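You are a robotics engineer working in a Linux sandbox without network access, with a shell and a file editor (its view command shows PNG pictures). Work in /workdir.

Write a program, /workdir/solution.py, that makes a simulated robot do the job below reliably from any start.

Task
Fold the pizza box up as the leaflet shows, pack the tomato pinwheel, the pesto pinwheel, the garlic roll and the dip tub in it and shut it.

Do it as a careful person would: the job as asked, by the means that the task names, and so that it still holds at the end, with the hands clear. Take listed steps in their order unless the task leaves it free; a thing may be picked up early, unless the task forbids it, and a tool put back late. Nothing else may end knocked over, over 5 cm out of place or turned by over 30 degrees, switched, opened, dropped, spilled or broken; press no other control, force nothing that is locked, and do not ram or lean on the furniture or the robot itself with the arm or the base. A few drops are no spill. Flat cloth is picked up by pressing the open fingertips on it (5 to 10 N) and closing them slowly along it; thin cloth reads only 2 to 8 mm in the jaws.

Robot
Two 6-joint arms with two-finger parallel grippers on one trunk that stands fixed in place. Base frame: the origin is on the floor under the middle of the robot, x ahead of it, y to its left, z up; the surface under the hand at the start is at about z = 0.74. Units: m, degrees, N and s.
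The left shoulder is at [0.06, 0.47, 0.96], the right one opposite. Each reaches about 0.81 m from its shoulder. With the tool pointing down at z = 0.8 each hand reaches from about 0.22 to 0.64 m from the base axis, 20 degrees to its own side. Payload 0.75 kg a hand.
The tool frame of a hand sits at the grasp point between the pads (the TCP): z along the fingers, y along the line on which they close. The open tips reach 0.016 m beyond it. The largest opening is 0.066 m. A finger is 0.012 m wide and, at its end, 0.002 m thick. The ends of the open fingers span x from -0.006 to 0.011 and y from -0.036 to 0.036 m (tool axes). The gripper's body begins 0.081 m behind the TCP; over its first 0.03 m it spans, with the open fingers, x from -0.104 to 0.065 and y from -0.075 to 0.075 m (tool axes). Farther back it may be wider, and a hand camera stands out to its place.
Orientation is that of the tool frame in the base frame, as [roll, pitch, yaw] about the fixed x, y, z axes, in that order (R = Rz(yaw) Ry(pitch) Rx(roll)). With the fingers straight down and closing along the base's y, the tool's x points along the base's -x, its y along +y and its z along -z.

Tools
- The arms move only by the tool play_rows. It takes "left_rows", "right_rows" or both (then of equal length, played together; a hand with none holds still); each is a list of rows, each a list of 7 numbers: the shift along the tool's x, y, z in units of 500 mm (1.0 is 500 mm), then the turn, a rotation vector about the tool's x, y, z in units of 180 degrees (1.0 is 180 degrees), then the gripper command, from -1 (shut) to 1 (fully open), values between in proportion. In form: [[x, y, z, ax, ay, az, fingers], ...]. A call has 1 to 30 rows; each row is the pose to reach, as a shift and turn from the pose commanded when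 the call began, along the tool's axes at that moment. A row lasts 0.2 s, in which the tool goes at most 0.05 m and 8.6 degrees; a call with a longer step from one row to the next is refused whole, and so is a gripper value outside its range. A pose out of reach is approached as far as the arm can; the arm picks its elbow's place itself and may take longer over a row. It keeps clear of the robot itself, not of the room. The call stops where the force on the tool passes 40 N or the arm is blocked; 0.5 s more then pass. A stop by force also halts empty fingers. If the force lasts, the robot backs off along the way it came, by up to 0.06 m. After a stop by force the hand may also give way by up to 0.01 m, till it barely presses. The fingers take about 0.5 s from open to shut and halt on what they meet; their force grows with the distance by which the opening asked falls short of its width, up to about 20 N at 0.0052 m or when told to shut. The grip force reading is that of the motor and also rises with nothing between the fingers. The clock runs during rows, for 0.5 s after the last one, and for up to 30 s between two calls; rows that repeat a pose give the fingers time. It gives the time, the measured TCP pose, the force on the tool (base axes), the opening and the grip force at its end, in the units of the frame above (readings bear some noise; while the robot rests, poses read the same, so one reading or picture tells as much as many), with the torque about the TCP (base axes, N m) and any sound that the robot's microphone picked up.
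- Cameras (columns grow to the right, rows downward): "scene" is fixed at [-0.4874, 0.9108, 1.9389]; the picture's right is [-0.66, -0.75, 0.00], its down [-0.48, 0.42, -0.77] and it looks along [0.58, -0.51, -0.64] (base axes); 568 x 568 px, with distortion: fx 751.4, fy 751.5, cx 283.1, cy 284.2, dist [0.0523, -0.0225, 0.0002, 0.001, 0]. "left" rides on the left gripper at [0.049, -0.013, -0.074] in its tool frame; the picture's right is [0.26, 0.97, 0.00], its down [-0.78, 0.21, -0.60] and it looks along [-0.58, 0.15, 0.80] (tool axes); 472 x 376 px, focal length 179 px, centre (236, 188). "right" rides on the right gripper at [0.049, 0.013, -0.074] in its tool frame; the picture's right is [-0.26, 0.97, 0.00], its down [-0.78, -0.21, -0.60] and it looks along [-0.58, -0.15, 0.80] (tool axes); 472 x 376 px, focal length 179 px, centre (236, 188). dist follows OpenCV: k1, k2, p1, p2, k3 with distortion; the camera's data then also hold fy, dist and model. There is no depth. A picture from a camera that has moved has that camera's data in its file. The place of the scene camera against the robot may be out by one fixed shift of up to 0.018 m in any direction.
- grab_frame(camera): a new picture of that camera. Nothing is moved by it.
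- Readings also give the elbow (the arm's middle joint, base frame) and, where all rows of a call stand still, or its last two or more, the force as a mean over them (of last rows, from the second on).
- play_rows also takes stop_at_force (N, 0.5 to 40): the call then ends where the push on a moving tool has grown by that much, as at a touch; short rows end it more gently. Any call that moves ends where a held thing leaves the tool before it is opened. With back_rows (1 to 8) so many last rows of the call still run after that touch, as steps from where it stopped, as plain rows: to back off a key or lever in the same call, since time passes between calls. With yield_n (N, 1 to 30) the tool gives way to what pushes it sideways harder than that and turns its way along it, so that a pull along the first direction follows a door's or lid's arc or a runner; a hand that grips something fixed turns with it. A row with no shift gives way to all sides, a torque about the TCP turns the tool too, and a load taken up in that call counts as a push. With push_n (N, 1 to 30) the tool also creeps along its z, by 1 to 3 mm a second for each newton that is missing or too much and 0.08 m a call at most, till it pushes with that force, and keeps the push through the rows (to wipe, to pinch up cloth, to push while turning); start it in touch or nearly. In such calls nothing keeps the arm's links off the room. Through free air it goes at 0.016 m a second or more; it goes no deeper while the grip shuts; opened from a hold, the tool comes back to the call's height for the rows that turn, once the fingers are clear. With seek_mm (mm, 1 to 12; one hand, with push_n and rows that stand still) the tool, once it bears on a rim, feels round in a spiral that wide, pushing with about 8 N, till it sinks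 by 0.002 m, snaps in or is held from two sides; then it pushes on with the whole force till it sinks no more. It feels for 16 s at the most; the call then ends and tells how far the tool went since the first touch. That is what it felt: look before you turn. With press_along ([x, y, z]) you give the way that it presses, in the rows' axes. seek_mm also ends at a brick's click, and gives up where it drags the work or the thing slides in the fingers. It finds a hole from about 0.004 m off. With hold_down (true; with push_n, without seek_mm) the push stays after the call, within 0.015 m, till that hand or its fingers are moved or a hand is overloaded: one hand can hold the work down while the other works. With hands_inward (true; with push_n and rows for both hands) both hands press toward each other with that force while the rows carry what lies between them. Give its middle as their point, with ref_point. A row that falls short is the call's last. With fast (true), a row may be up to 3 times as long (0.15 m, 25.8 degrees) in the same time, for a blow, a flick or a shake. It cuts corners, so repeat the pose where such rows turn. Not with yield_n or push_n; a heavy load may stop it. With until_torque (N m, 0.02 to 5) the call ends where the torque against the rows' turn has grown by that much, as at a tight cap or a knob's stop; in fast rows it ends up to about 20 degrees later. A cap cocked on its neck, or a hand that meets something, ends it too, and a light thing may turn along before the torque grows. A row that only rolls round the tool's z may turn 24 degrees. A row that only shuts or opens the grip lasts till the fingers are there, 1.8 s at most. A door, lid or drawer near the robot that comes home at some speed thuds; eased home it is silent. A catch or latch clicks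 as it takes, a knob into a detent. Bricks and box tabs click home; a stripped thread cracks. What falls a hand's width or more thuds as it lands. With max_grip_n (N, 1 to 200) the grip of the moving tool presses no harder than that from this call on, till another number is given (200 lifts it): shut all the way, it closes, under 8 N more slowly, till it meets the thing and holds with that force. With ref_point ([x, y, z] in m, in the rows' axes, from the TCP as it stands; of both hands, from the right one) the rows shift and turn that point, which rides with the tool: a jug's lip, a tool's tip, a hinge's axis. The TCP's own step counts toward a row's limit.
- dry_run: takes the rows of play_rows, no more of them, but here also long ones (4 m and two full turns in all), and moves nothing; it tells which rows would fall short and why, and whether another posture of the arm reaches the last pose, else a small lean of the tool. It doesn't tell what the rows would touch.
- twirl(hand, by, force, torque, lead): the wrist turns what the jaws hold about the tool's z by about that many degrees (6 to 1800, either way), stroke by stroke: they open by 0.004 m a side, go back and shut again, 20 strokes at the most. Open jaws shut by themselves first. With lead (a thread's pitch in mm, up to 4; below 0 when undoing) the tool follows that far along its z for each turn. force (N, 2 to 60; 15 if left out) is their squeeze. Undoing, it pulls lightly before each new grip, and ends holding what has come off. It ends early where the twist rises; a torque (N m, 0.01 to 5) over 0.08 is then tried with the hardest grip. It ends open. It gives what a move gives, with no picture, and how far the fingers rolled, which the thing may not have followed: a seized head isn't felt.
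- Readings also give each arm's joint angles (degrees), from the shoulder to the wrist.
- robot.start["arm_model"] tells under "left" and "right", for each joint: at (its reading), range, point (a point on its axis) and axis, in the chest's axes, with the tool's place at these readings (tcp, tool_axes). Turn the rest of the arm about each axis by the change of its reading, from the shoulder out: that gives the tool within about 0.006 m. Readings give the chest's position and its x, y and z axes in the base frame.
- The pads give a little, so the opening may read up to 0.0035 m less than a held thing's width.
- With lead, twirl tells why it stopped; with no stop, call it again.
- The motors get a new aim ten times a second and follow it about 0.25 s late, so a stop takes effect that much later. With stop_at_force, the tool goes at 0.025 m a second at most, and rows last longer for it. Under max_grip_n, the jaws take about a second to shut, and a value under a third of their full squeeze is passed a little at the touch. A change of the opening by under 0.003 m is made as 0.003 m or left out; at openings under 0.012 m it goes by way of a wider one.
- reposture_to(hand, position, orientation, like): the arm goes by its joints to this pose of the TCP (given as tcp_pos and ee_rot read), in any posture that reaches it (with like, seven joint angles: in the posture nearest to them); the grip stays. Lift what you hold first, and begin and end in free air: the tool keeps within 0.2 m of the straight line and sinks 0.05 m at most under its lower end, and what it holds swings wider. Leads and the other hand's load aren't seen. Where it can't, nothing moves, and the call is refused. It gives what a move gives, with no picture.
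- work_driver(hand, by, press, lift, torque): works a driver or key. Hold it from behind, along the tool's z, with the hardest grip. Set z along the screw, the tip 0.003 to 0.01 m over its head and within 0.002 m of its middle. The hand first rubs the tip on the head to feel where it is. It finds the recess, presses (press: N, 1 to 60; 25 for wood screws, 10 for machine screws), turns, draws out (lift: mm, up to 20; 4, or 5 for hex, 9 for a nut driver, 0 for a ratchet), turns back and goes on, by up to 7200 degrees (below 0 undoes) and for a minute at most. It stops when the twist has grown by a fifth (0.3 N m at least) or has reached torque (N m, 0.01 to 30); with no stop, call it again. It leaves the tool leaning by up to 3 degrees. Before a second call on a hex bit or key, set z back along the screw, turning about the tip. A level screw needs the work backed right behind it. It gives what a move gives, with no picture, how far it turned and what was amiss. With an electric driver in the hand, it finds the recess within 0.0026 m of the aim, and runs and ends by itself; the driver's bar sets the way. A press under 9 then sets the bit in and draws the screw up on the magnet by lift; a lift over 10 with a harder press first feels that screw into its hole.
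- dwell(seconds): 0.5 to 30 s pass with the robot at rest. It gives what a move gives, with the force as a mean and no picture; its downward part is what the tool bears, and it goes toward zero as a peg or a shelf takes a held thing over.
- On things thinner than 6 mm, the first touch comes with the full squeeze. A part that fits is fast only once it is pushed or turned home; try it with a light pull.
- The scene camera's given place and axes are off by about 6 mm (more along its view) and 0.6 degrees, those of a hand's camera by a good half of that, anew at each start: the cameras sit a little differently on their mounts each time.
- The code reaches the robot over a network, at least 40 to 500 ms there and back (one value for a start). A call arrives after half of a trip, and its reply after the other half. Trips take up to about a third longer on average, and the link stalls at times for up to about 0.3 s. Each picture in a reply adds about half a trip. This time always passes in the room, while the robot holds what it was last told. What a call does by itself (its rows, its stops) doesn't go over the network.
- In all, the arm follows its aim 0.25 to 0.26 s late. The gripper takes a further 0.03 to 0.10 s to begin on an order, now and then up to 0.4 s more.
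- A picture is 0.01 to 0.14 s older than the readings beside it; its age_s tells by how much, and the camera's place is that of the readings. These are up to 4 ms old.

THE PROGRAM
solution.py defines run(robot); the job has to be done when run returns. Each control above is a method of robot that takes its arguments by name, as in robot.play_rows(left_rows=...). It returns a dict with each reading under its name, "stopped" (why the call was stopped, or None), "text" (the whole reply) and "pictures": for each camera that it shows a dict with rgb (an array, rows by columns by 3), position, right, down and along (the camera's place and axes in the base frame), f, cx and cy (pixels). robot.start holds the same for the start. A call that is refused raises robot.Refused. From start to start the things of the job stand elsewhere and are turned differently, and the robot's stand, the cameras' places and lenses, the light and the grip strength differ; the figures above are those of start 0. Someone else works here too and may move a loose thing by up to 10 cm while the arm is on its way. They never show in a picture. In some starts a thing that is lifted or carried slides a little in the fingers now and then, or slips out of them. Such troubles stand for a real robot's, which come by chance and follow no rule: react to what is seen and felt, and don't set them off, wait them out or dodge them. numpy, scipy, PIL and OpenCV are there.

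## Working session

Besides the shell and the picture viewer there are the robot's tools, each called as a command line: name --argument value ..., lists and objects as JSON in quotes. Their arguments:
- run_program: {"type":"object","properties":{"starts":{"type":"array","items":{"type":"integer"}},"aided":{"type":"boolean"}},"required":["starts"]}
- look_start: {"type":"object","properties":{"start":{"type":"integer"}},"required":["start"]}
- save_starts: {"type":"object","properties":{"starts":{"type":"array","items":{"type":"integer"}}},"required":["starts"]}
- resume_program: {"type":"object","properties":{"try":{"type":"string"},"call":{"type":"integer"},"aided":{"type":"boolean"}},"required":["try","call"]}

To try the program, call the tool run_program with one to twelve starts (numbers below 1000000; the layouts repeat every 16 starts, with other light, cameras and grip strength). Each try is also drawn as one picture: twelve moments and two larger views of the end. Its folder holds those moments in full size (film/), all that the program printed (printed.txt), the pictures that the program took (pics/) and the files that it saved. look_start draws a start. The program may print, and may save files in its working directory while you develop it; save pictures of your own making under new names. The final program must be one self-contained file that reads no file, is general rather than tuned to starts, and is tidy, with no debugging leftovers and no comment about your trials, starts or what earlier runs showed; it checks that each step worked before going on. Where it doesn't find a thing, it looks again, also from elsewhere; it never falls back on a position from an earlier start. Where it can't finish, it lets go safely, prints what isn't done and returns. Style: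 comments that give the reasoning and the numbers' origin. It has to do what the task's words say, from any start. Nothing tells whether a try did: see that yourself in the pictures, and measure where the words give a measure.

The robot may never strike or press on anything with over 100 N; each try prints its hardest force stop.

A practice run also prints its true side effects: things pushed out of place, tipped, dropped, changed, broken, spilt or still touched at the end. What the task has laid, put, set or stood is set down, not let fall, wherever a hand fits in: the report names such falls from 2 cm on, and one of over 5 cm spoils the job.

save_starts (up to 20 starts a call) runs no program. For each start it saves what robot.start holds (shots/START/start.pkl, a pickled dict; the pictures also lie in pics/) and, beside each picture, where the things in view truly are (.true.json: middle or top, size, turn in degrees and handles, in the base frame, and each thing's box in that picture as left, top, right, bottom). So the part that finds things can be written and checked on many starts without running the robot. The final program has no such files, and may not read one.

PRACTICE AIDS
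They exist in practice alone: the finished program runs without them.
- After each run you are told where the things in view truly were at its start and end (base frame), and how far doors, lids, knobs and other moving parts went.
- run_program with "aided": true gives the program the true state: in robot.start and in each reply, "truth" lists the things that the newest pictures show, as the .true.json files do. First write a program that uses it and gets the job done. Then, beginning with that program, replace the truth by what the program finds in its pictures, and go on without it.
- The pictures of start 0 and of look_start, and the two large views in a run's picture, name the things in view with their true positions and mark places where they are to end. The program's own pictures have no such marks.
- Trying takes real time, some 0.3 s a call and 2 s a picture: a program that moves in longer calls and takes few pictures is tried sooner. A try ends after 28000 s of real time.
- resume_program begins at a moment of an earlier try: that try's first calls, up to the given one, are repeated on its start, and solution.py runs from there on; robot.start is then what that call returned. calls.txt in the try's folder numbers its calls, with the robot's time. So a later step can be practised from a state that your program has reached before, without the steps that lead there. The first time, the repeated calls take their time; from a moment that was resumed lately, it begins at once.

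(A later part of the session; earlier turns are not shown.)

```bash
cd /workdir && cat src/d_move.py src/dev.py
```

```text
# ---------------------------------------------------------------- moving

# Where a joint comes to rest against its command (degrees), after rising and after falling:
# a fixed part plus a part per N m of the arm's weight. Measured on slow steps in free air.
TRAIL_RISING = (vec(-0.18, -0.27, -0.49, -0.15, -0.25, -0.1), vec(0, 0.061, 0.11, 0, 0.27, 0))
TRAIL_FALLING = (vec(0.17, 0.62, 0.21, 0.15, 0.19, 0.1), vec(0, 0.242, 0.167, 0, 0.27, 0))
# The middle of the line between the two fingertips, in tool axes.
TIP = vec(2.5, 0, 16)
OPEN = 66.0
# The joints' servo stiffness (N m a degree) and the range that they may be sent to.
STIFFNESS = vec(2.5, 4.6, 4.0, 1.4, 0.65, 0.2)
LOWEST, HIGHEST = vec(-170, -100, 22, -170, 4, -170), vec(170, 69, 170, 170, 120, 170)
# The left arm's joints are read mirrored, and the third of the seven readings is a joint that doesn't exist.
SENSE = {"left": vec(-1, 1, 1, -1, 1, -1), "right": np.ones(6)}
OTHER = {"left": "right", "right": "left"}
# Parked, a hand is beside the work and out of the scene camera's line to it.
PARK = {"left": (vec(330, 400, 980), tool(-10, 10)), "right": (vec(330, -400, 980), tool(10, 10))}


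class Arm:
    """One arm: its joints as read (q) and as wanted (goal), and the pose last sent, which allows for their give."""

    def __init__(self, hand, reading, estimate):
        self.hand, self.est = hand, estimate
        self.read(reading)
        self.gap = OPEN
        self.halt()

    def halt(self):
        """At the start and after a stop the last command is known only from where the arm has sagged to."""
        self.goal, self.way, self.adrift = self.q.copy(), np.zeros(6), True
        self.sent = forward(self.hand, self.q - self.trail(self.q))[:2]
        self.relax()

    def read(self, r):
        h = self.hand
        p, R = np.array(r[h + "_tcp_pos"]) * 1000, Rotation.from_euler("xyz", r[h + "_ee_rot"], degrees=True)
        self.q = inverse(h, p, R.as_matrix())
        if self.q is None:
            self.q = np.delete(r[h + "_joint angles"], 2) * SENSE[h]
        self.width = r[h + "_grip_width"] * 1000

    def trail(self, q):
        load = weight_torque(self.hand, q)
        rising, falling = (a + b * load for a, b in (TRAIL_RISING, TRAIL_FALLING))
        return (rising * (1 + self.way) + falling * (1 - self.way)) / 2

    def pose(self, q=None):
        """Where the fingertips truly are, and the tool's true axes."""
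        q = self.q if q is None else q
        p, R = forward(self.hand, q + self.est.joint_error(self.hand, q))[:2]
        return p + R @ TIP, R

    def aim(self):
        return self.pose(self.goal)

    def lag(self):
        return norm(self.aim()[0] - self.pose()[0])

    def reaches(self, p, R):
        q = inverse(self.hand, p - R @ TIP, R)
        return q is not None and (q >= LOWEST).all() and (q <= HIGHEST).all()

    def joints_for(self, p, R):
        q = inverse(self.hand, p - R @ TIP, R)
        if not self.reaches(p, R):
            raise Trouble(f"the {self.hand} arm can't reach {np.round(p)}")
        return q - self.est.joint_error(self.hand, q)

    def relax(self):
        self.push, self.trim = np.zeros(3), np.zeros(6)

    def lever(self, q):
        """Joint torques (N m) for each newton at the fingertips."""
        p, R, axes, at = forward(self.hand, q)
        return np.cross(axes, p + R @ TIP - at) / 1000

    def command(self, q):
        """The pose to send so that the joints come to rest at q, given the way each one turns."""
        self.way = np.clip(self.way + (q - self.goal) / 0.06, -1, 1)
        self.goal = q
        return forward(self.hand, q - self.trail(q) + self.trim + self.lever(q) @ self.push / STIFFNESS)[:2]


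class Rig:
    """The robot with both arms steered by true fingertip poses."""

    def __init__(self, robot):
        self.robot, self.reply, self.est, self.clicks = robot, robot.start, Estimate(), 0
        self.arm = {h: Arm(h, robot.start, self.est) for h in HANDS}
        # What the arms keep out of on their way, as corners of blocks: furniture and the zone of the board.
        self.blocks = {"table": ((265, -900, 0), (2000, 900, 740)), "stand": ((-900, -900, 0), (180, 900, 838)),
                       "leaflet": ((640, -240, 0), (900, 240, 1050)), "board": ((290, 185, 0), (700, 420, BOARD)),
                       "food": ((295, 200, 0), (695, 410, 783))}

    def took(self, reply):
        self.reply = reply
        self.clicks += str(reply.get("heard")).count("click")
        for arm in self.arm.values():
            arm.read(reply)

    def anchor(self, hand):
        """Rows are relative to the last command, so where that is in doubt it is set by an absolute move."""
        p, R = self.arm[hand].sent
        angles = Rotation.from_matrix(R).as_euler("xyz", degrees=True)
        like = np.insert(self.arm[hand].goal * SENSE[hand], 2, 0)
        self.took(self.robot.reposture_to(hand=hand, position=(p / 1000).tolist(), orientation=angles.tolist(),
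                                          like=like.tolist()))
        self.arm[hand].adrift = False
        self.check()

    def check(self):
        """A stop of either arm drops the commands of both."""
        why = self.reply["stopped"] or next((k for k in self.reply if "out of reach" in k), None)
        lost = re.search(r"\((\w+) hand\): the held thing left", why or "")
        if lost and self.arm[lost[1]].gap > 0:
            # Card between open fingers passes for a held thing. Nothing is lost, so take up the commands again.
            for hand in HANDS:
                self.anchor(hand)
        elif why:
            for arm in self.arm.values():
                arm.halt()
            raise Trouble(why)

    def play(self, tracks, **options):
        """tracks: for each hand a list of (joints, gap), one a row."""
        count = max(len(t) for t in tracks.values())
        poses = {h: [(*self.arm[h].sent, self.arm[h].gap)] for h in tracks}
        for k in range(count):
            new = {}
            for h, track in tracks.items():
                q, gap, *push = track[min(k, len(track) - 1)]
                self.arm[h].push = push[0] if push else self.arm[h].push
                new[h] = self.arm[h].command(q) + (gap,)
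            # The limits of a row are 50 mm and 8.6 degrees.
            parts = int(np.ceil(max(1, *(max(norm(new[h][0] - poses[h][-1][0]) / 48,
                                             norm(turn_vec(poses[h][-1][1].T @ new[h][1])) / 8.3) for h in tracks))))
            for h, (p, R, gap) in new.items():
                p0, R0, _ = poses[h][-1]
                w = turn_vec(R0.T @ R)
                poses[h] += [(p0 + (p - p0) * j / parts, R0 @ turn(w * j / parts), gap) for j in range(1, parts + 1)]
        first, total = 1, len(poses[h])
        for h in tracks:
            if self.arm[h].adrift:
                self.anchor(h)
        while first < total:
            rows = {}
            for h in tracks:
                p0, R0 = self.arm[h].sent
                rows[h + "_rows"] = [np.r_[R0.T @ (p - p0) / 500, turn_vec(R0.T @ R) / 180,
                                           np.clip(2 * gap / OPEN - 1, -1, 1)].tolist()
                                     for p, R, gap in poses[h][first:first + 30]]
            self.took(self.robot.play_rows(**rows, **options))
            last = re.search(r"in row (\d+)", self.reply["stopped"] or "")
            first = min(total, first + (int(last[1]) if last else 30))
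            for h in tracks:
                *self.arm[h].sent, self.arm[h].gap = poses[h][first - 1]
            self.check()

    def track(self, hand, points, step):
        """Rows along straight lines through (tip, axes[, gap[, push]]) points, `step` mm a row."""
        arm = self.arm[hand]
        (p0, R0), gap0, push0, rows = arm.aim(), arm.gap, arm.push, []
        for point in points:
            p, R, gap, push = tuple(point) + (gap0, push0)[len(point) - 2:]
            w = turn_vec(R0.T @ R)
            n = int(np.ceil(max(norm(p - p0) / step, norm(w) / min(7.0, step * 0.6), abs(gap - gap0) / (2 * step),
                                norm(push - push0) / 6, 1e-3)))
            for k in np.arange(1, n + 1) / n:
                rows.append((arm.joints_for(p0 + (p - p0) * k, R0 @ turn(w * k)), gap0 + (gap - gap0) * k,
                             push0 + (push - push0) * k))
            p0, R0, gap0, push0 = p, R, gap, push
        if step < 8:
            # Take up the joints' friction before the tips have anywhere to go.
            lead = rows[0][0] - arm.goal
            rows.insert(0, (arm.goal + np.clip(lead, -0.12, 0.12), arm.gap))
        return rows

    def move(self, step=35.0, rest=0, options=None, **paths):
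        tracks = {h: self.track(h, path, step) for h, path in paths.items()}
        self.play({h: t + t[-1:] * rest for h, t in tracks.items()}, **options or {})

    def distances(self, spheres):
        """How far some spheres are from the furniture, the food and the box."""
        p, r = spheres[:, :3], spheres[:, 3]
        to_block = lambda p, lo, hi: (np.linalg.norm(p - np.clip(p, lo, hi), axis=1) - r).min()
        far = {name: to_block(p, lo, hi) for name, (lo, hi) in self.blocks.items()}
        far["box"] = min(to_block((p - t) @ R, *PANEL_BLOCK[name]) for name, (R, t) in self.shape.items())
        return far

    def room(self, hand, q, gap):
        mine, other = balls(hand, q + self.est.joint_error(hand, q), gap), self.arm[OTHER[hand]]
        return dict(self.distances(mine), arm=apart(mine, balls(other.hand, other.goal, other.gap)))

    def route(self, hand, q1, gap):
        """Joint rows through free air: straight in the joints if that is clear, else over the top."""
        arm = self.arm[hand]
        self.shape = self.est.panels()
        widest = max(gap, arm.gap)
        free = lambda q: min(self.room(hand, q, widest).values())

        def raised(q, by):
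            p, R = arm.pose(q)
            back = unit((SHOULDER[hand] - p) * [1, 1, 0])
            for share in (0, 0.3, 0.6, 1):
                if arm.reaches(p + by * (UP + share * back), R):
                    return arm.joints_for(p + by * (UP + share * back), R)
            return q

        def rows(*stops):
            out = []
            for a, b in zip(stops, stops[1:]):
                n = int(np.ceil(max(abs(b - a) / vec(3, 3, 3.5, 6, 6, 7)) + 1e-6))
                out += [a + (b - a) * k / n for k in range(1, n + 1)]
            return out

        q0, home = arm.goal, arm.joints_for(*PARK[hand])
        enough = min(15, free(q0) - 1, free(q1) - 1)
        ways = [(), *[(raised(q0, by), raised(q1, by)) for by in (30, 70, 120)]]
        ways += [(ways[2][0], home, ways[2][1]), (ways[3][0], home, ways[3][1])]
        best = None
        for way in ways:
            track = rows(q0, *way, q1)
            least = min(map(free, track))
            if best is None or least > best[0]:
                best = least, track
            if least >= enough:
                break
        if best[0] < min(enough, 0) - 3:
            raise Trouble(f"the {hand} hand has no free way")
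        return best[1]

    def travel(self, hand, p, R, gap, rest=0):
        track = self.route(hand, self.arm[hand].joints_for(p, R), gap)
        self.play({hand: [(q, gap) for q in track + track[-1:] * rest]})

    def settle(self, hand, within=1.5, most=12.0, tries=3):
        """Make up for the give of the joints under load, by at most `most` mm."""
        arm = self.arm[hand]
        for _ in range(tries):
            miss = arm.lag()
            if miss < within or most <= 0:
                break
            arm.trim = arm.trim + (arm.goal - arm.q) * min(0.9, most / miss)
            most -= 0.9 * miss
            self.play({hand: [(arm.goal, arm.gap)] * 2})

    def look(self, name):
        pic = self.robot.grab_frame(camera=name)["pictures"][name]
        cam = self.est.place(Camera(name, pic, self.arm[name].q if name in HANDS else None))
        for hand, arm in self.arm.items():
            if hand == name:
                cam.hide_fingers(*arm.pose(), arm.width)
            else:
                cam.hide_arm(balls(hand, arm.q + self.est.joint_error(hand, arm.q), arm.gap))
        return cam

    def park(self, hand):
        self.arm[hand].relax()
        self.travel(hand, *PARK[hand], OPEN)

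    def withdraw(self):
        """From any state: let go, draw both hands back along their fingers and up, and park them."""
        for hand, arm in self.arm.items():
            if arm.q[2] < 24:
                # The elbow is straight at 11 degrees. Near there, rows may bend it the wrong way; so go by the joints.
                arm.sent = arm.command(arm.joints_for(*PARK[hand]))
                self.anchor(hand)
            p, R = arm.pose()
            arm.goal, arm.trim = arm.q, np.zeros(6)
            gap = min(OPEN, max(arm.gap, arm.width + 20))
            way = [p - 30 * R[:, 2] + up * UP for up in (0, 35, 70) if p[2] + up < TABLE + 160]
            with suppress(Trouble):
                self.move(step=10, options={"max_grip_n": 200},
                          **{hand: [(p, R, gap, NONE)] + [(to, R) for to in way if arm.reaches(to, R)]})
        for hand in sorted(HANDS, key=lambda h: -self.arm[h].pose()[0][2]):
            self.park(hand)




# ---- dev helpers
import pickle, base64, time, traceback, zlib, inspect, builtins
np.set_printoptions(precision=1, suppress=True, linewidth=220)
_LOG=[]; _TXT=open('log.txt','w'); _ST={'calls':0,'truth':{}, 'ck':{}, 'last':{}}
SHORT={'right side':'near','left side':'far','right front ear':'near front ear','left front ear':'far front ear','right back ear':'near back ear','left back ear':'far back ear','front wall':'front','wall top':'top','inner wall':'inner','back wall':'back','lid':'lid','lid flap':'flap','right lid wing':'near wing','left lid wing':'far wing'}
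ABBR={'near front ear':'nfe','far front ear':'ffe','near back ear':'nbe','far back ear':'fbe','near wing':'nw','far wing':'fw'}
def say(*a):
    builtins.print(f"[{_ST['calls']}]",*[round(float(x),1) if isinstance(x,(float,np.floating)) else x for x in a],file=_TXT,flush=True)
def print(*a):
    builtins.print(f"[{_ST['calls']}]",*a); say('PRINT',*a)
def changes():
    T,L,o=_ST['truth'],_ST['last'],[]
    for n,t in T.items():
        if n in NAMES and 'now' in t:
            if abs(t['now']-L.get(n,0))>2.5: L[n]=t['now']; o.append(f"{ABBR.get(n,n)}={t['now']:.0f}")
        elif n=='pizza box' or n in FOOD:
            p=np.r_[np.array(t['centre'])*1000,wrap(t.get('yaw',0)+180)*(n=='pizza box')]
            if abs(p-L.get(n,0)).max()>3: L[n]=p; o.append(f"{n[:5]}={np.round(p).astype(int).tolist()}".replace(' ',''))
    return ' '.join(o)
class Spy:
    def __init__(s,r):
        s.r=r; s.start=r.start; s.Refused=r.Refused; s.note(r.start)
    def note(s,d):
        for t in d.get('truth',[]) or []:
            n=t['name'].replace('pizza box ',''); t=dict(t); t['call']=_ST['calls']; _ST['truth'][SHORT.get(n,n)]=t
    def __getattr__(s,n):
        def f(**k):
            d=getattr(s.r,n)(**k); _ST['calls']+=1; s.note(d)
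            e={a:b for a,b in d.items() if a not in('pictures','text')}; e['fn']=n; e['call']=_ST['calls']
            e['pictures']={c:{a:b for a,b in p.items() if a!='rgb'} for c,p in d.get('pictures',{}).items()}
            rig=_ST.get('rig')
            if rig: e['x']=rig.est.x.copy(); e['arm']={h:(a.goal.copy(),a.way.copy(),a.sent,a.q.copy(),a.gap) for h,a in rig.arm.items()}
            if n=='grab_frame' and rig: e['C']=rig.est.C.astype(np.float64); e['jpg']=cv2.imencode('.png',d['pictures'][k['camera']]['rgb'])[1]
            _LOG.append(e)
            ex=[l for l in d.get('text','').split('\n') if l and not l.startswith(('left','right','time','chest','taken','stops so far'))]
            fr=[]; f_=inspect.currentframe().f_back
            while f_ and f_.f_code.co_name not in('attempt','run'):
                if f_.f_code.co_name not in('play','move','slide','travel','go','look','<listcomp>','<lambda>'): fr.append(f_.f_code.co_name)
                f_=f_.f_back
            ch=changes(); hands=[h for h in HANDS if h+'_rows' in k]
            if n!='grab_frame' or ch: say('<'.join(fr[:2]),*[f"{h[0]}{len(k[h+'_rows'])} w={d[h+'_grip_width']*1000:.1f} F={norm(d[h+'_force']):.0f}" for h in hands],ch,*(['!!',d.get('stopped'),ex] if d.get('stopped') or ex else []),d.get('heard') or '')
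            return d
        return f
def cmp(rig):
    e=rig.est; T=_ST['truth']; A=e.angles()
    d=e.x[BOX_AT:BOX_AT+4][[0,1,3]]
    if 'pizza box' not in T: return f'est {d} '+' '.join(f'{ABBR.get(n,n)}={a:.0f}' for n,a in A.items() if abs(a)>2)
    b=T['pizza box']; t=np.r_[np.array(b['centre'][:2])*1000,wrap(b['yaw']+180)]
    return f'est {d} err {d-t} '+' '.join(f"{ABBR.get(n,n)}={A[n]:.0f}/{T[n]['now']:.0f}" for n in NAMES if n in T and 'now' in T[n] and abs(A[n]-T[n]['now'])>3)
def checkpoint(rig,name):
    _ST['ck'][name]=(_ST['calls'],pickle.dumps({k:v for k,v in vars(rig).items() if k not in('arm','est','robot','reply','shape')}|{'arm':{h:{k:v for k,v in vars(a).items() if k!='est'} for h,a in rig.arm.items()},'est':vars(rig.est)}))
    T=_ST['truth']
    say('== done',name,'t',rig.reply.get('time'),' '.join(f"{ABBR.get(n,n)}={T[n]['now']:.0f}" for n in NAMES if n in T and abs(T[n].get('now',0))>2))
def restore(rig):
    _ST['calls']=RESUME[0]; S=pickle.loads(zlib.decompress(base64.b64decode(RESUME[1])))
    vars(rig.est).update(S.pop('est'))
    for h,a in S.pop('arm').items(): vars(rig.arm[h]).update({'adrift':False}|a)
    vars(rig).update(S); rig.reply=rig.robot.start
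class Halt(BaseException): pass
_Job=Job
class Job(_Job):
    def __init__(s,robot):
        super().__init__(robot); _ST['rig']=s
        if RESUME: restore(s)
    def steps(s):
        L=list(super().steps())
        return L[[t for t,_ in L].index(RESUME[2])+1:] if RESUME else L
    def attempt(s,title,step):
        ok=super().attempt(title,step)
        if ok: checkpoint(s,title)
        if STOP and STOP in title: raise Halt
        return ok
    def survey(s,*o):
        t=time.process_time(); r=super().survey(*o); say('   survey',cmp(s),f'{time.process_time()-t:.1f}s'); return r
    def find_blank(s,again):
        super().find_blank(again); say('   found',cmp(s),s.est.x[:34])
    def see_food(s,cam,name,*a):
        p=super().see_food(cam,name,*a); T=_ST['truth'].get(name)
        say('   food',name,p,'err',None if p is None or not T else p[:2]-np.array(T['centre'][:2])*1000); return p
_run=run
def run(robot):
    try: _run(Spy(robot))
    except Halt: pass
    except Exception: say('\n'.join(l for l in traceback.format_exc().split('\n') if not l.strip().startswith(('~','^')))[-1200:]); builtins.print('CRASH')
    finally: pickle.dump(_LOG,open('log.pkl','wb')); pickle.dump(_ST['ck'],open('ck.pkl','wb'))
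```

```bash
cd /workdir && cat src/e_job.py
```

```text
# ---------------------------------------------------------------- handling card

# Each hand leans away from its own shoulder; that adds reach and keeps the two hands apart.
AWAY = {"left": -Y, "right": Y}
# A crease yields at about 0.12 N m, so a flap takes 3 to 4.5 N; this much holds the card against that.
PIN_FORCE = 15
# The pads give, so one 3 mm card reads about 2 mm in the jaws, and none reads 0.
ONE_CARD = (0.8, 6)
# For sliding the blank: hand, its spots (250 mm from the other's, as a lever for turning), azimuth and force.
DRAG = (("left", [(-10, 50)], -55, 13), ("right", [(30, -200), (-30, -200)], 35, 9))


def jaws(across, ramp, along, lean):
    """Tool axes that close along `across`, tips ahead by `ramp` that way and by `lean` toward `along`."""
    down = across * sin(ramp) - UP * cos(ramp)
    z, x = down * cos(lean) + along * sin(lean), down * sin(lean) - along * cos(lean)
    return np.array([x, np.cross(z, x), z]).T


def tip_drop(R):
    """How far the lowest corner of a fingertip (10 by 2 mm) hangs under its middle."""
    return 5 * abs(R[2, 0]) + 2 * abs(R[2, 1])


def kept(angle):
    """The angle that a crease springs back to after a bend; a fit to this card's behaviour."""
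    return max(0.0, 0.55 * angle - 4)


class Hook:
    """The flat inner face of one open finger, as a ramp under a flap's edge. All in the box frame."""

    def __init__(self, hand, crease, out, lengths, ramp, along, lean, spare=0):
        self.hand, self.crease, self.out, self.lengths = hand, vec(*crease, CARD / 2), out, np.atleast_1d(lengths)
        self.R, self.spare = jaws(-out, ramp, along, lean), spare
        self.middle = (-out * cos(ramp) + UP * sin(ramp)) * OPEN / 2
        # The inner face itself slopes by 4 degrees.
        self.slope = 86 - ramp

    def at(self, out, up, push=NONE):
        """The tip keeps 2.5 mm off the table: pushed along it tip first, it would dig in."""
        p = self.crease + self.out * out
        p[2] = max(up, tip_drop(self.R) + 2.5)
        return p + self.middle, self.R, OPEN, push

    def bending(self, angles, force):
        """The pose that holds the flap at these angles, one a crease, the tip a little way past its edge.

        An error across the table counts against that depth most while the flap is low; `spare` mm make up for it."""
        slopes = np.cumsum(angles)
        angle, face = slopes[-1], max(slopes[-1], self.slope)
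        depth = min(13, self.lengths.sum() / 4) + self.spare * max(0, cos(angle))
        out = self.lengths @ cos(slopes) + CARD / 2 * sin(angle) - depth * cos(face)
        up = self.lengths @ sin(slopes) + CARD / 2 * (1 - cos(angle)) - depth * sin(face)
        return self.at(out, up, (UP * cos(angle) - self.out * sin(angle)) * force)

    def path(self, start, end, force=0.0, count=8):
        return [self.bending(a, force * min(1, a / 70)) for a in np.linspace(start, end, count)]


class Bench(Rig):
    """Looks and moves in the box frame. A point of a path is (tips, tool axes[, gap[, push in N]])."""

    held = None

    def angle(self, name):
        return self.est.angles()[name]

    def yaw(self):
        return self.est.x[BOX_AT + 3]

    def survey(self, *options):
        """Find the box anew with all cameras, and choose among sets of crease angles if some are given."""
        cams = [self.look(name) for name in ("scene", *HANDS)]
        before = self.est.box()[1]
        for _ in range(2):
            if options:
                for name, angle in self.est.choose(cams, options).items():
                    self.est.expect(name, angle, 6)
            if not self.est.search(cams, 120, np.arange(-30, 31, 3))[0]:
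                break
        for cam in cams:
            self.est.update(cam)
        return norm(self.est.box()[1] - before)

    def recheck(self):
        """A last look from just above, before a hand goes in."""
        if self.survey() > 20:
            raise Trouble("the box has been moved")

    def measure(self, name, expected):
        self.survey(*({name: a} for a in (expected, *range(0, 101, 10))))
        return self.angle(name)

    def confirm(self, name, expected, least):
        if self.measure(name, expected) < least:
            raise Trouble(f"the {name} stands at {self.angle(name):.0f} degrees only")

    def world(self, point):
        B, c = self.est.box()
        return (c + B @ point[0], B @ point[1]) + tuple(point[2:3]) + tuple(B @ f for f in point[3:])

    def go(self, hand, point):
        self.arm[hand].relax()
        self.travel(hand, *self.world(point)[:3])

    def slide(self, step, rest=0, **paths):
        self.move(step=step, rest=rest, **{h: [self.world(p) for p in path] for h, path in paths.items()})

    def here(self, hand):
        B, c = self.est.box()
        p, R = self.arm[hand].aim()
        return B.T @ (p - c), B.T @ R

    def lift(self, hand, by=60):
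        arm = self.arm[hand]
        p, R = arm.aim()
        arm.trim = np.zeros(6)
        self.move(step=12, **{hand: [(p, R, arm.gap, NONE), (p + UP * 10, R), (p + UP * by, R)]})

    def stance(self, hand, paths, avoid=()):
        """Which of some paths leaves most room for the hand's body and keeps the joints off their limits."""
        arm, other = self.arm[hand], self.arm[OTHER[hand]]
        swept = [balls(other.hand, other.goal, other.gap)]
        swept += [balls(other.hand, other.joints_for(*self.world(p)[:2]), p[2]) for p in avoid]
        swept, costs, self.shape = np.concatenate(swept), {}, self.est.panels()
        for k, path in enumerate(paths):
            points = [self.world(p)[:3] for p in path]
            if not all(arm.reaches(p, R) for p, R, _ in points):
                continue
            joints = np.array([arm.joints_for(p, R) for p, R, _ in points])
            if abs(np.diff(joints, axis=0)).max(initial=0) > 60:
                continue
            margins = []
            for q, (_, _, gap) in zip(joints, points):
                b = balls(hand, q, gap)
                margins.append([apart(b, swept), *self.distances(b[8:]).values(), 3 * (q[4] - 12), 5 * (69 - q[1]),
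                                2 * (q[2] - 20), 130 - abs(q[3]), 2 * (168 - abs(q[5]))])
            # Margins in mm, and joint angles scaled to match; the smallest ones weigh most.
            costs[k] = np.exp(-np.min(margins, 0) / 12).sum()
        if not costs:
            raise Trouble(f"the {hand} hand can't reach the box")
        return min(costs, key=costs.get)

    def pin(self, hand, spots, avoid):
        """Press the card on the table with shut fingertips, out of the way of the other hand's path."""
        B, c = self.est.box()
        paths = []
        for x, y in spots:
            away = B.T @ (c - SHOULDER[hand]) + [x, y, 0]
            for swerve, lean, roll in product((-60, -30, 0, 30, 60), (15, 27, 39, 50), (-90, -45, 0, 45, 90)):
                R = tool(atan2(away[1], away[0]) + swerve, lean, roll)
                paths.append([(vec(x, y, CARD + tip_drop(R)), R, 0)])
        p, R, _ = paths[self.stance(hand, paths, avoid)][0]
        self.go(hand, (p + UP * 30, R, 0))
        self.slide(6, **{hand: [(p, R), (p, R, 0, -UP * PIN_FORCE)]})

    def crease(self, hook, name, end, force):
        """With a finger under a flap and the card pinned, bend the flap over to `end` and let it come back."""
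        hand, other = hook.hand, OTHER[hook.hand]
        pin, bends = self.here(other), [22, 100] + [135] * (end > 150) + [end]
        for a, b in zip(bends, bends[1:]):
            path = hook.path(a, b, force)
            # The pinning arm gives way sideways too, so it leans into the other's push.
            self.slide(5, **{hand: path, other: [pin + (0, -PIN_FORCE * UP - 0.7 * p[3] * [1, 1, 0]) for p in path]})
            self.settle(hand, most=8, tries=1 + (b == end))
        self.arm[hand].trim = np.zeros(6)
        self.slide(8, **{hand: hook.path(end, kept(end) - 12), other: [pin + (0, -PIN_FORCE * UP)]})
        self.est.expect(name, kept(end), 8)
        self.lift(hand, 50)
        self.lift(other)
        self.est.shaken(5, 2)

    def drag(self, x, y, yaw):
        """Slide the blank with a hand on the base and one on the lid. The fingertips slip too, so look and repeat."""
        for _ in range(7):
            B, c = self.est.box()
            shift, by = B.T @ (vec(x, y, c[2]) - c), wrap(yaw - self.yaw())
            if norm(shift) < 10 and abs(by) < 4:
                return
            by, paths = np.clip(by, -50, 50), {}
            shares = np.linspace(0, 1, 3 + int((norm(shift) + 3.5 * abs(by)) / 6))
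            for hand, spots, azimuth, force in DRAG:
                ways = [[(shift * k + Rz(by * k) @ vec(*spot, 4), B.T @ tool(azimuth, lean), 0) for k in shares]
                        for spot, lean in product(spots, (0, 8, 16, 24, 32))]
                way = ways[self.stance(hand, [(way[0], way[-1]) for way in ways])]
                self.go(hand, (way[0][0] + 35 * UP, *way[0][1:]))
                # Each arm leans into the friction, or it would trail behind.
                push = force * (0.5 * unit(way[-1][0] - way[0][0]) - UP)
                paths[hand] = [way[0], way[0] + (-UP * force,)] + [point + (push,) for point in way[1:]]
            self.recheck()
            self.slide(6, **{hand: path[:2] for hand, path in paths.items()})
            self.slide(15, **{hand: path[2:] for hand, path in paths.items()})
            self.slide(12, **{hand: [(p, R, 0, NONE), (p + UP * 15, R), (p + UP * 80, R, OPEN)]
                              for hand, (*_, (p, R, _, _)) in paths.items()})
            self.est.moved(*self.world((shift, B))[0][:2], self.yaw() + by, 8)
            self.survey()
        raise Trouble("the blank doesn't follow the hands")

    def wall_pose(self, name, y, angle, lean, hand, up=32):
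        s = 1 if name == "far" else -1
        p = vec(s * (81.5 + up * cos(angle)), y, CARD / 2 + up * sin(angle))
        return p, jaws(-s * X, 90 - angle, AWAY[hand], lean)

    def pinch(self, hand, pose, widths):
        """Come down over an upright wall and shut on it. `pose(rise)` is the grip so far above its place."""
        self.go(hand, pose(42) + (38,))
        self.recheck()
        self.slide(8, rest=3, **{hand: [pose(38) + (38,), pose(0) + (38,), pose(0) + (0,)]})
        if not widths[0] < self.arm[hand].width < widths[1]:
            raise Trouble(f"the {hand} hand has missed the wall")

    def grip_far(self, hand, y, lean):
        if self.held != (hand, y):
            self.pinch(hand, lambda rise: self.wall_pose("far", y, self.angle("far"), lean, hand, 32 + rise), ONE_CARD)
            self.held = hand, y

    def grip_front(self, x=0):
        if self.held != ("front", x):
            self.pinch("left", lambda rise: (vec(x, 83, 33 + rise), jaws(Y, 0, X, 25)), (5, 14))
            self.held = "front", x

    def let_go(self, hand):
        p, R = self.here(hand)
        self.slide(8, **{hand: [(p, R, 0, NONE), (p, R, 26), (p + UP * 50, R)]})
        self.est.shaken(3, 2)
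        self.held = None

    def carry(self, hand, x, y, yaw):
        """Slide the gripped box over the table to where both arms reach well for the next fold."""
        point = self.here(hand)
        self.est.moved(x, y, yaw, 4)
        self.arm[hand].push = NONE
        self.slide(7, **{hand: [point]})

    def pitch(self, hand, about, by, push=NONE):
        """Turn the gripped box about the line y = about on the table; the front rises for by > 0."""
        (p, R), pivot = self.here(hand), vec(0, about, 0)
        self.slide(4, **{hand: [(pivot + Rx(by) @ (p - pivot), Rx(by) @ R, 0, push)]})

    def upright(self, hand, to, force):
        """Turn the gripped far side about its crease and bear down on it."""
        p, R = self.here(hand)
        Q, pivot = Ry(atan2(-R[2, 2], -R[0, 2]) - to), vec(81.5, 0, CARD / 2)
        self.slide(4, **{hand: [(pivot + Q @ (p - pivot), Q @ R, 0, -UP * force)]})
        self.est.expect("far", to, 3)

    def get_under(self, hook, depth=14):
        """The flap is in the air: straddle its edge from above, then slide one finger beneath it."""
        n = hook.lengths.sum()
        self.slide(8, **{hook.hand: [hook.at(n + 14, 30), hook.at(n + 8, 0), hook.at(n - depth, 0)]})
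```

```bash
cd /workdir && sed -n 1,330p src/f_job.py
```

```text
# ---------------------------------------------------------------- the job

# From where the left hand looks for the blank (mirrored for the right): x, y and azimuth, a new one each time.
OVERVIEWS = ((380, 150, -45), (440, 170, -40), (330, 170, -50), (400, 230, -35))
# Views of the table's middle for calibration, for the left hand (mirrored for the right): the tips' x, y
# and height, then azimuth, lean and roll. They differ widely, so that each joint's offset shows.
VIEWS = ((390, 70, 170, -55, 10, 0), (410, 110, 130, -55, 0, 0), (380, 50, 90, -20, 20, -40),
         (470, 60, 90, -90, 25, 40), (400, 0, 70, -50, 33, 60), (480, 10, 70, -50, 33, -60),
         (350, 100, 60, -45, 5, 70), (500, 90, 60, -45, 15, -50))
# From these places, one after the other, the left hand looks for a food.
LOOKOUTS = ((400, 310), (540, 310), (400, 170), (500, 170), (400, 430), (540, 430), (370, 40), (450, 60))
# The front wall is worked over one of its tabs, on the side away from the robot.
TAB = 42
FRONT = ("front", "top", "inner")
# Bent any farther, a side would force its ears against the panels beside them.
SIDE_BEND = 145
# Where along the far side the right hand holds the box, and its lean: behind the front ear's reach.
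RIGHT_GRIP = (-33, 43)
# How often a step is begun before the job is given up.
TRIES = 4


class Job(Bench):
    """The steps, in the leaflet's order. Each can be begun again after withdraw(); `again` says so.

    Before each fold the box is slid to a place (x, y, yaw) worked out from the arms' reach and joint limits."""

    def __init__(self, robot):
        super().__init__(robot)
        self.top_creased, self.packed = False, set()

    def find_blank(self, again):
        """Find the blank, and on its outline calibrate both arms and all three cameras."""
        est = self.est
        est.forget()
        if not again:
            self.withdraw()
        before = self.look("scene")
        x, y, azimuth = OVERVIEWS[again]
        for hand, side in zip(HANDS, (1, -1)):
            self.travel(hand, vec(x, y * side, TABLE + 240), tool(azimuth * side, 5), OPEN, rest=1)
        cams = [self.look(hand) for hand in HANDS]
        if est.search([before, *cams], 180, np.arange(-180, 180, 3))[1] < 0.5:
            raise Trouble("the blank is not to be seen")
        # The hands' cameras are off by less than the scene's.
        est.search(cams, 32, np.arange(-6, 7, 2), gain=0)
        est.shaken(12, 2)
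        self.park("left")
        for hand, side in (("right", -1), ("left", 1)):
            poor = 0
            for k, (x, y, z, azimuth, lean, roll) in enumerate(VIEWS):
                self.travel(hand, vec(x, y * side, TABLE + z), tool(azimuth * side, lean, roll * side), OPEN, rest=1)
                cam = self.look(hand)
                if k == 0:
                    est.fit_fingers(cam)
                matched, expected = est.update(cam)
                poor += matched < 0.5 * expected
            self.park(hand)
            if poor > 2:
                raise Trouble("the blank's outline doesn't fit")
        scene = self.look("scene")
        apparent = est.apparent(scene)
        if norm(apparent - est.apparent(before)) > 9 and again < 2:
            raise Trouble("the blank has been moved")
        est.aim_scene(scene, apparent)
        est.update(scene)

    # ---- sides

    def sweep_side(self, hook, name, spots):
        """Bend a side so far that it stays nearly upright; else its ear would stand above the front wall."""
        self.pin(OTHER[hook.hand], spots, hook.path(20, SIDE_BEND))
        self.est.expect(name, max(12, self.angle(name)), 8)
        self.est.shaken(5, 2)
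        self.survey()
        self.crease(hook, name, SIDE_BEND, 4.5)
        self.confirm(name, kept(SIDE_BEND), 62)

    def far_side(self, again):
        """Flat card can't be picked off the table, so seesaw it: press the near side down over the edge."""
        if again and self.measure("far", 0) > 62:
            return
        # The near crease comes to lie on the table's edge.
        self.drag(TABLE_EDGE + 82, -32, 8)
        hook, R = Hook("left", (81.5, 50), X, 50, 30, -Y, 45), jaws(X, -20, Y, 20)
        self.go("left", hook.at(66, 55))
        self.go("right", (vec(-124, -30, 30), R, 0))
        self.slide(4, right=[(vec(-124, -30, 4), R), (vec(-124, -30, -3 - 2 * again), R, 0, -1.5 * UP)])
        self.get_under(hook)
        self.slide(2, right=[(vec(-124, -30, 8), R, 0, NONE)])
        self.lift("right", 40)
        self.sweep_side(hook, "far", product((10, -10, -30), (-15, -35, -55)))

    def near_side(self, again):
        """From now on the far side is the handle: lifting it a little lifts the other flaps off the table."""
        if again and self.measure("near", 0) > 62:
            return
        self.grip_far("left", 35, 35)
        self.carry("left", 418, -35, 8)
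        hook = Hook("right", (-81.5, -35), -X, 50, 30, Y, 0)
        self.go("right", hook.at(66, 55))
        self.recheck()
        self.pitch("left", -340, 6 + again)
        self.get_under(hook)
        self.pitch("left", -340, -6 - again)
        self.let_go("left")
        self.sweep_side(hook, "near", product((-10, 10, 30), (5, 25, 45)))

    # ---- ears

    def turn_ear(self, hand, side, end):
        """Pinch the ear from above and turn it about its crease; the grip keeps the soft side upright."""
        name, s, e = f"{side} {end} ear", (1 if side == "far" else -1), (1 if end == "front" else -1)
        now = self.est.angles()

        def grip(wall, angle, flip, lean, gap=0, out=0):
            R, t = fold({side: wall, name: angle})[name]
            z, y = -s * X * cos(lean) + e * Y * sin(lean), flip * UP
            axes = fold({side: 87, name: angle})[name][0] @ np.array([np.cross(y, z), y, z]).T
            return R @ vec(s * (116 + out), e * 115, CARD / 2) + t, axes, gap

        def path(flip, lean):
            turned = [grip(85, a, flip, lean) for a in angles]
            return [grip(now[side], now[name], flip, lean, 34, out) for out in (34, 0)] + turned

        angles, ways = np.linspace(now[name], 156, 11), list(product((1, -1), (-16, -8, 0, 8, 16)))
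        way = ways[self.stance(hand, [path(*way) for way in ways])]
        above, astride, *turned = path(*way)
        self.go(hand, above)
        self.slide(8, rest=3, **{hand: [astride, astride[:2] + (0,)]})
        if not ONE_CARD[0] < self.arm[hand].width < ONE_CARD[1]:
            raise Trouble(f"the fingers have missed the {name}")
        self.slide(12, rest=1, **{hand: turned})
        if self.arm[hand].width < ONE_CARD[0]:
            raise Trouble(f"the {name} has slipped out")
        # Let go only near where the ear comes to rest, so that it doesn't spring against the finger.
        p, R, _ = grip(85, 94, *way)
        back = [point for point, a in zip(turned, angles) if a > 100]
        self.slide(12, **{hand: back[-2::-1] + [(p, R, 0), (p, R, 30), (p + UP * 40, R)]})
        self.est.expect(name, kept(156), 8)

    def squeeze_ear(self, hand, side):
        """Crease a back ear flat against its side. Unless it rests square, the back wall jams under it."""
        name, s = side + " back ear", (1 if side == "far" else -1)
        now = self.est.angles()

        def straddle(angle, lean, outer, up=35, gap=None):
            wall, R = self.wall_pose(side, -89.3 - 38 * cos(angle), now[side] if angle < 100 else 86, lean, hand, up)
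            inner = 38 * sin(max(angle, 90)) + CARD / 2
            inward = R[:, 1] * np.sign(-s * R[0, 1])
            return wall + inward * (inner - outer) / 2, R, inner + outer if gap is None else gap

        def path(lean):
            arc = [straddle(a, lean, outer) for a, outer in ((90, 10), (110, 9), (130, 7), (150, 5))]
            first = now[name] - 20
            return [straddle(first, lean, 10, 68), straddle(first, lean, 10), *arc, straddle(172, lean, 2, gap=0)]

        paths = [path(lean) for lean in (5, 15, 25)]
        points = paths[self.stance(hand, paths)]
        self.go(hand, points[0])
        self.slide(9, rest=5, **{hand: points[1:]})
        width = self.arm[hand].width
        self.slide(12, **{hand: points[-2::-1]})
        if not 4 < width < 16:
            raise Trouble(f"the {name} doesn't lie flat on its side")
        self.est.expect(name, kept(172), 4)

    def back_ear(self, again, side):
        name = side + " back ear"
        if again:
            self.measure(name, self.angle(name))
        if not self.held:
            self.grip_far("left", 45, 45)
            self.carry("left", 395, -40, 3)
            self.upright("left", 85, 3)
        self.recheck()
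        if self.angle(name) < 70:
            self.turn_ear("right", side, "back")
        self.squeeze_ear("right", side)
        if side == "far":
            self.carry("left", 395, -35, 10)
            self.let_go("left")
            self.park("left")

    def front_ear(self, again, side):
        name = side + " front ear"
        if again and self.measure(name, self.angle(name)) > 75:
            return
        if not self.held:
            self.grip_far("right", *RIGHT_GRIP)
            self.carry("right", 395, -35, 10)
            self.upright("right", 85, 3)
        self.recheck()
        self.turn_ear("left", side, "front")

    # ---- front wall

    def raise_front(self, again):
        """Lift wall, top and inner wall together to upright; they come back to some 40 degrees."""
        if again and self.measure("front", 0) > 30:
            return
        self.grip_far("right", *RIGHT_GRIP)
        self.carry("right", 410, -120, 15)
        self.upright("right", 90, 0)
        hook = Hook("left", (TAB, 86.5), Y, vec(50, 7.1, 48.4), 35, X, 0)
        self.go("left", hook.at(122, 60))
        self.recheck()
        self.pitch("right", -340, 4.5 + again)
        self.get_under(hook)
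        self.pitch("right", -340, -4.5 - again, -10 * UP)
        self.slide(6, left=[hook.bending((a, 5, 5), min(1.5, a / 20)) for a in range(10, 91, 10)])
        self.slide(8, left=[hook.bending((a, 0, 0), 0) for a in (85, 70, 55, 40)] + [hook.at(150, 90)])
        self.confirm("front", 42, 25)
        self.lift("left", 50)

    def front_stands(self):
        """Look at the front wall. Only with the inner wall down inside does it stay upright by itself."""
        states = [(52, 55, 25), (52, 38, 5), (52, 45, 50), (52, 32, 70)]
        states.insert(0 if self.angle("front") > 80 else 1, (89.5, 85, 94))
        self.survey(*(dict(zip(FRONT, angles)) for angles in states))
        return self.angle("front") > 80

    def on_inner(self, angles, force, depth=9):
        """A point on the inner wall's outside, `depth` from its edge, and the push square to it."""
        R, t = fold(dict(zip(FRONT, angles)))["inner"]
        return R @ vec(TAB, 192 - depth, -CARD / 2) + t, R[:, 2] * force

    def crease_top(self):
        """With one finger on the inner wall, push the front wall upright and the inner wall over the ears."""
        now, R = vec(*map(self.angle, FRONT)), jaws(-Y, 35, X, 0)
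        behind = (Y * cos(35) - UP * sin(35)) * OPEN / 2
        first = self.on_inner(now, 0, 20)[0] + behind
        self.go("left", (first + vec(0, 45, 60), R, OPEN))
        path = [(first + vec(0, 30, 15), R), (first + vec(0, 20, 0), R)]
        # The top's two creases are alike and only 7 mm apart. The first has to yield first, against the near ear
        # as well, so push near them: there its lever is a third longer than the second one's.
        for *angles, force, depth in ((60, 4, 4, 1, 22), (75, 5, 5, 2, 26), (91, 8, 8, 3, 30), (91, 25, 11, 5, 30),
                                      (91, 45, 11, 5.5, 30), (91, 62, 11, 5.5, 28), (91, 76, 12, 5, 22)):
            p, push = self.on_inner(np.maximum(angles, now), force, depth)
            path.append((p + behind, R, OPEN, push))
        self.slide(5, left=path)
        self.top_creased = True

    def prop_front(self):
        """Once creased, the inner wall would only give way; so push the outer one, the other finger high above."""
        hook = Hook("left", (TAB, 86.5), Y, 55, 62, X, 0)
        self.go("left", hook.at(85, 30))
        self.slide(6, left=hook.path(40, 91, 3))

    def roll_front(self):
        """Narrow the jaws to fold the inner wall down inside."""
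        def fold_in(top, inner):
            """One fingertip on the inner wall; the other, lower down, keeps the outer one upright."""
            p, push = self.on_inner((90, top, inner), 4)
            outer = vec(TAB, 88, max(15, p[2] - 22))
            R = jaws(-Y, max(0, atan2(p[2] - outer[2], outer[1] - p[1])), X, 0)
            gap = (p - outer) @ R[:, 1]
            return outer + R[:, 1] * gap / 2, R, abs(gap), push * UP - 2 * Y

        # The near ear is pushed inward at first and props the inner wall up. It slips back when the hand eases off.
        for _ in range(4):
            self.slide(8, rest=1, left=[fold_in(76, 14), fold_in(88, 16), fold_in(92, 32)])
            if self.arm["left"].lag() < 7:
                break
            self.slide(8, rest=1, left=[fold_in(88, 16), fold_in(70, 14)])
        self.slide(8, left=[fold_in(92, 45), fold_in(92, 58)])

    def seat_tabs(self):
        """The tabs land on the base short of their slots, and jam there unless the inner wall is lifted.

        Tilting the shut jaws does that; tilting them back takes it down into the slots, where each tab clicks."""
        arm, foot = self.arm["left"], vec(TAB, 83, 13)
        tilted = lambda ramp: jaws(-Y, ramp, X, 15)
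        for tilt in (10, 14, 10, 14, 16):
            gap = min(36, arm.width + 6)
            self.slide(8, rest=3, left=[(foot - Y * (gap - 9) / 4, tilted(-5), gap, NONE), (foot, tilted(-5), 0)])
            with suppress(Trouble):
                self.slide(6, rest=2, left=[(foot, tilted(tilt))])
                self.slide(6, rest=2, left=[(foot, tilted(0), 0, -8 * UP), (foot, tilted(10 - tilt), 0, -12 * UP)])
            if self.clicks >= 2:
                break
        self.slide(8, left=[(foot, tilted(0), 0, NONE), (foot, tilted(0), 30), (foot + UP * 70, tilted(0))])
        self.est.expect("front", 89.5, 1)

    def lock_front(self, again):
        standing = self.top_creased and self.front_stands()
        self.grip_far("right", *RIGHT_GRIP)
        self.carry("right", 385, -85, 15)
        self.upright("right", 90, 10)
        self.recheck()
        if not standing:
            self.clicks = 0
            self.prop_front() if self.top_creased else self.crease_top()
            self.roll_front()
        elif self.clicks < 2:
            self.go("left", (vec(TAB, 77, 80), jaws(-Y, -5, X, 15), 36))
        if self.clicks < 2:
            self.seat_tabs()
        if not self.front_stands():
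            raise Trouble("the front wall has sprung back")
        # A push on top of the wall takes the tabs all the way home.
        top, R = vec(0, 82, 54), jaws(X, 15, -Y, -4)
        self.go("left", (top + 20 * UP, R, 0))
        self.slide(4, rest=3, left=[(top, R), (top, R, 0, -20 * UP)])
        self.lift("left", 30)
        if self.clicks < 2 and again < TRIES - 1:
            raise Trouble("the tabs haven't clicked")
        for name in (*FRONT, "near", "far", "near front ear", "far front ear"):
            self.est.expect(name, 89.5, 0.5)
        self.carry("right", 420, -30, 0)
        self.let_go("right")
        self.park("right")

    # ---- the lid's flaps

    def float_lid(self, again=0):
        """Crease the back a little, so that it keeps the lid a finger's height off the table."""
        self.grip_front()
        self.carry("left", 438, 55, -3)
        hook = Hook("right", (0, -86.5), -Y, vec(50.1, 162.4, 41.3), 35, X, 15)
        self.go("right", hook.at(270, 65))
        self.recheck()
        self.pitch("left", 88, -7)
        self.get_under(hook)
        self.pitch("left", 88, 7, -5 * UP)
        top = 41 + 4 * again
        self.slide(10, right=[hook.bending((a, min(a, 9), 1), 0.5) for a in np.linspace(6, top, 5)])
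        down = [hook.bending((a, 0, 0), 0) for a in np.linspace(top, 6, 5)]
        self.slide(12, right=down + [hook.at(275, 25), hook.at(275, 80)])
        self.let_go("left")
```

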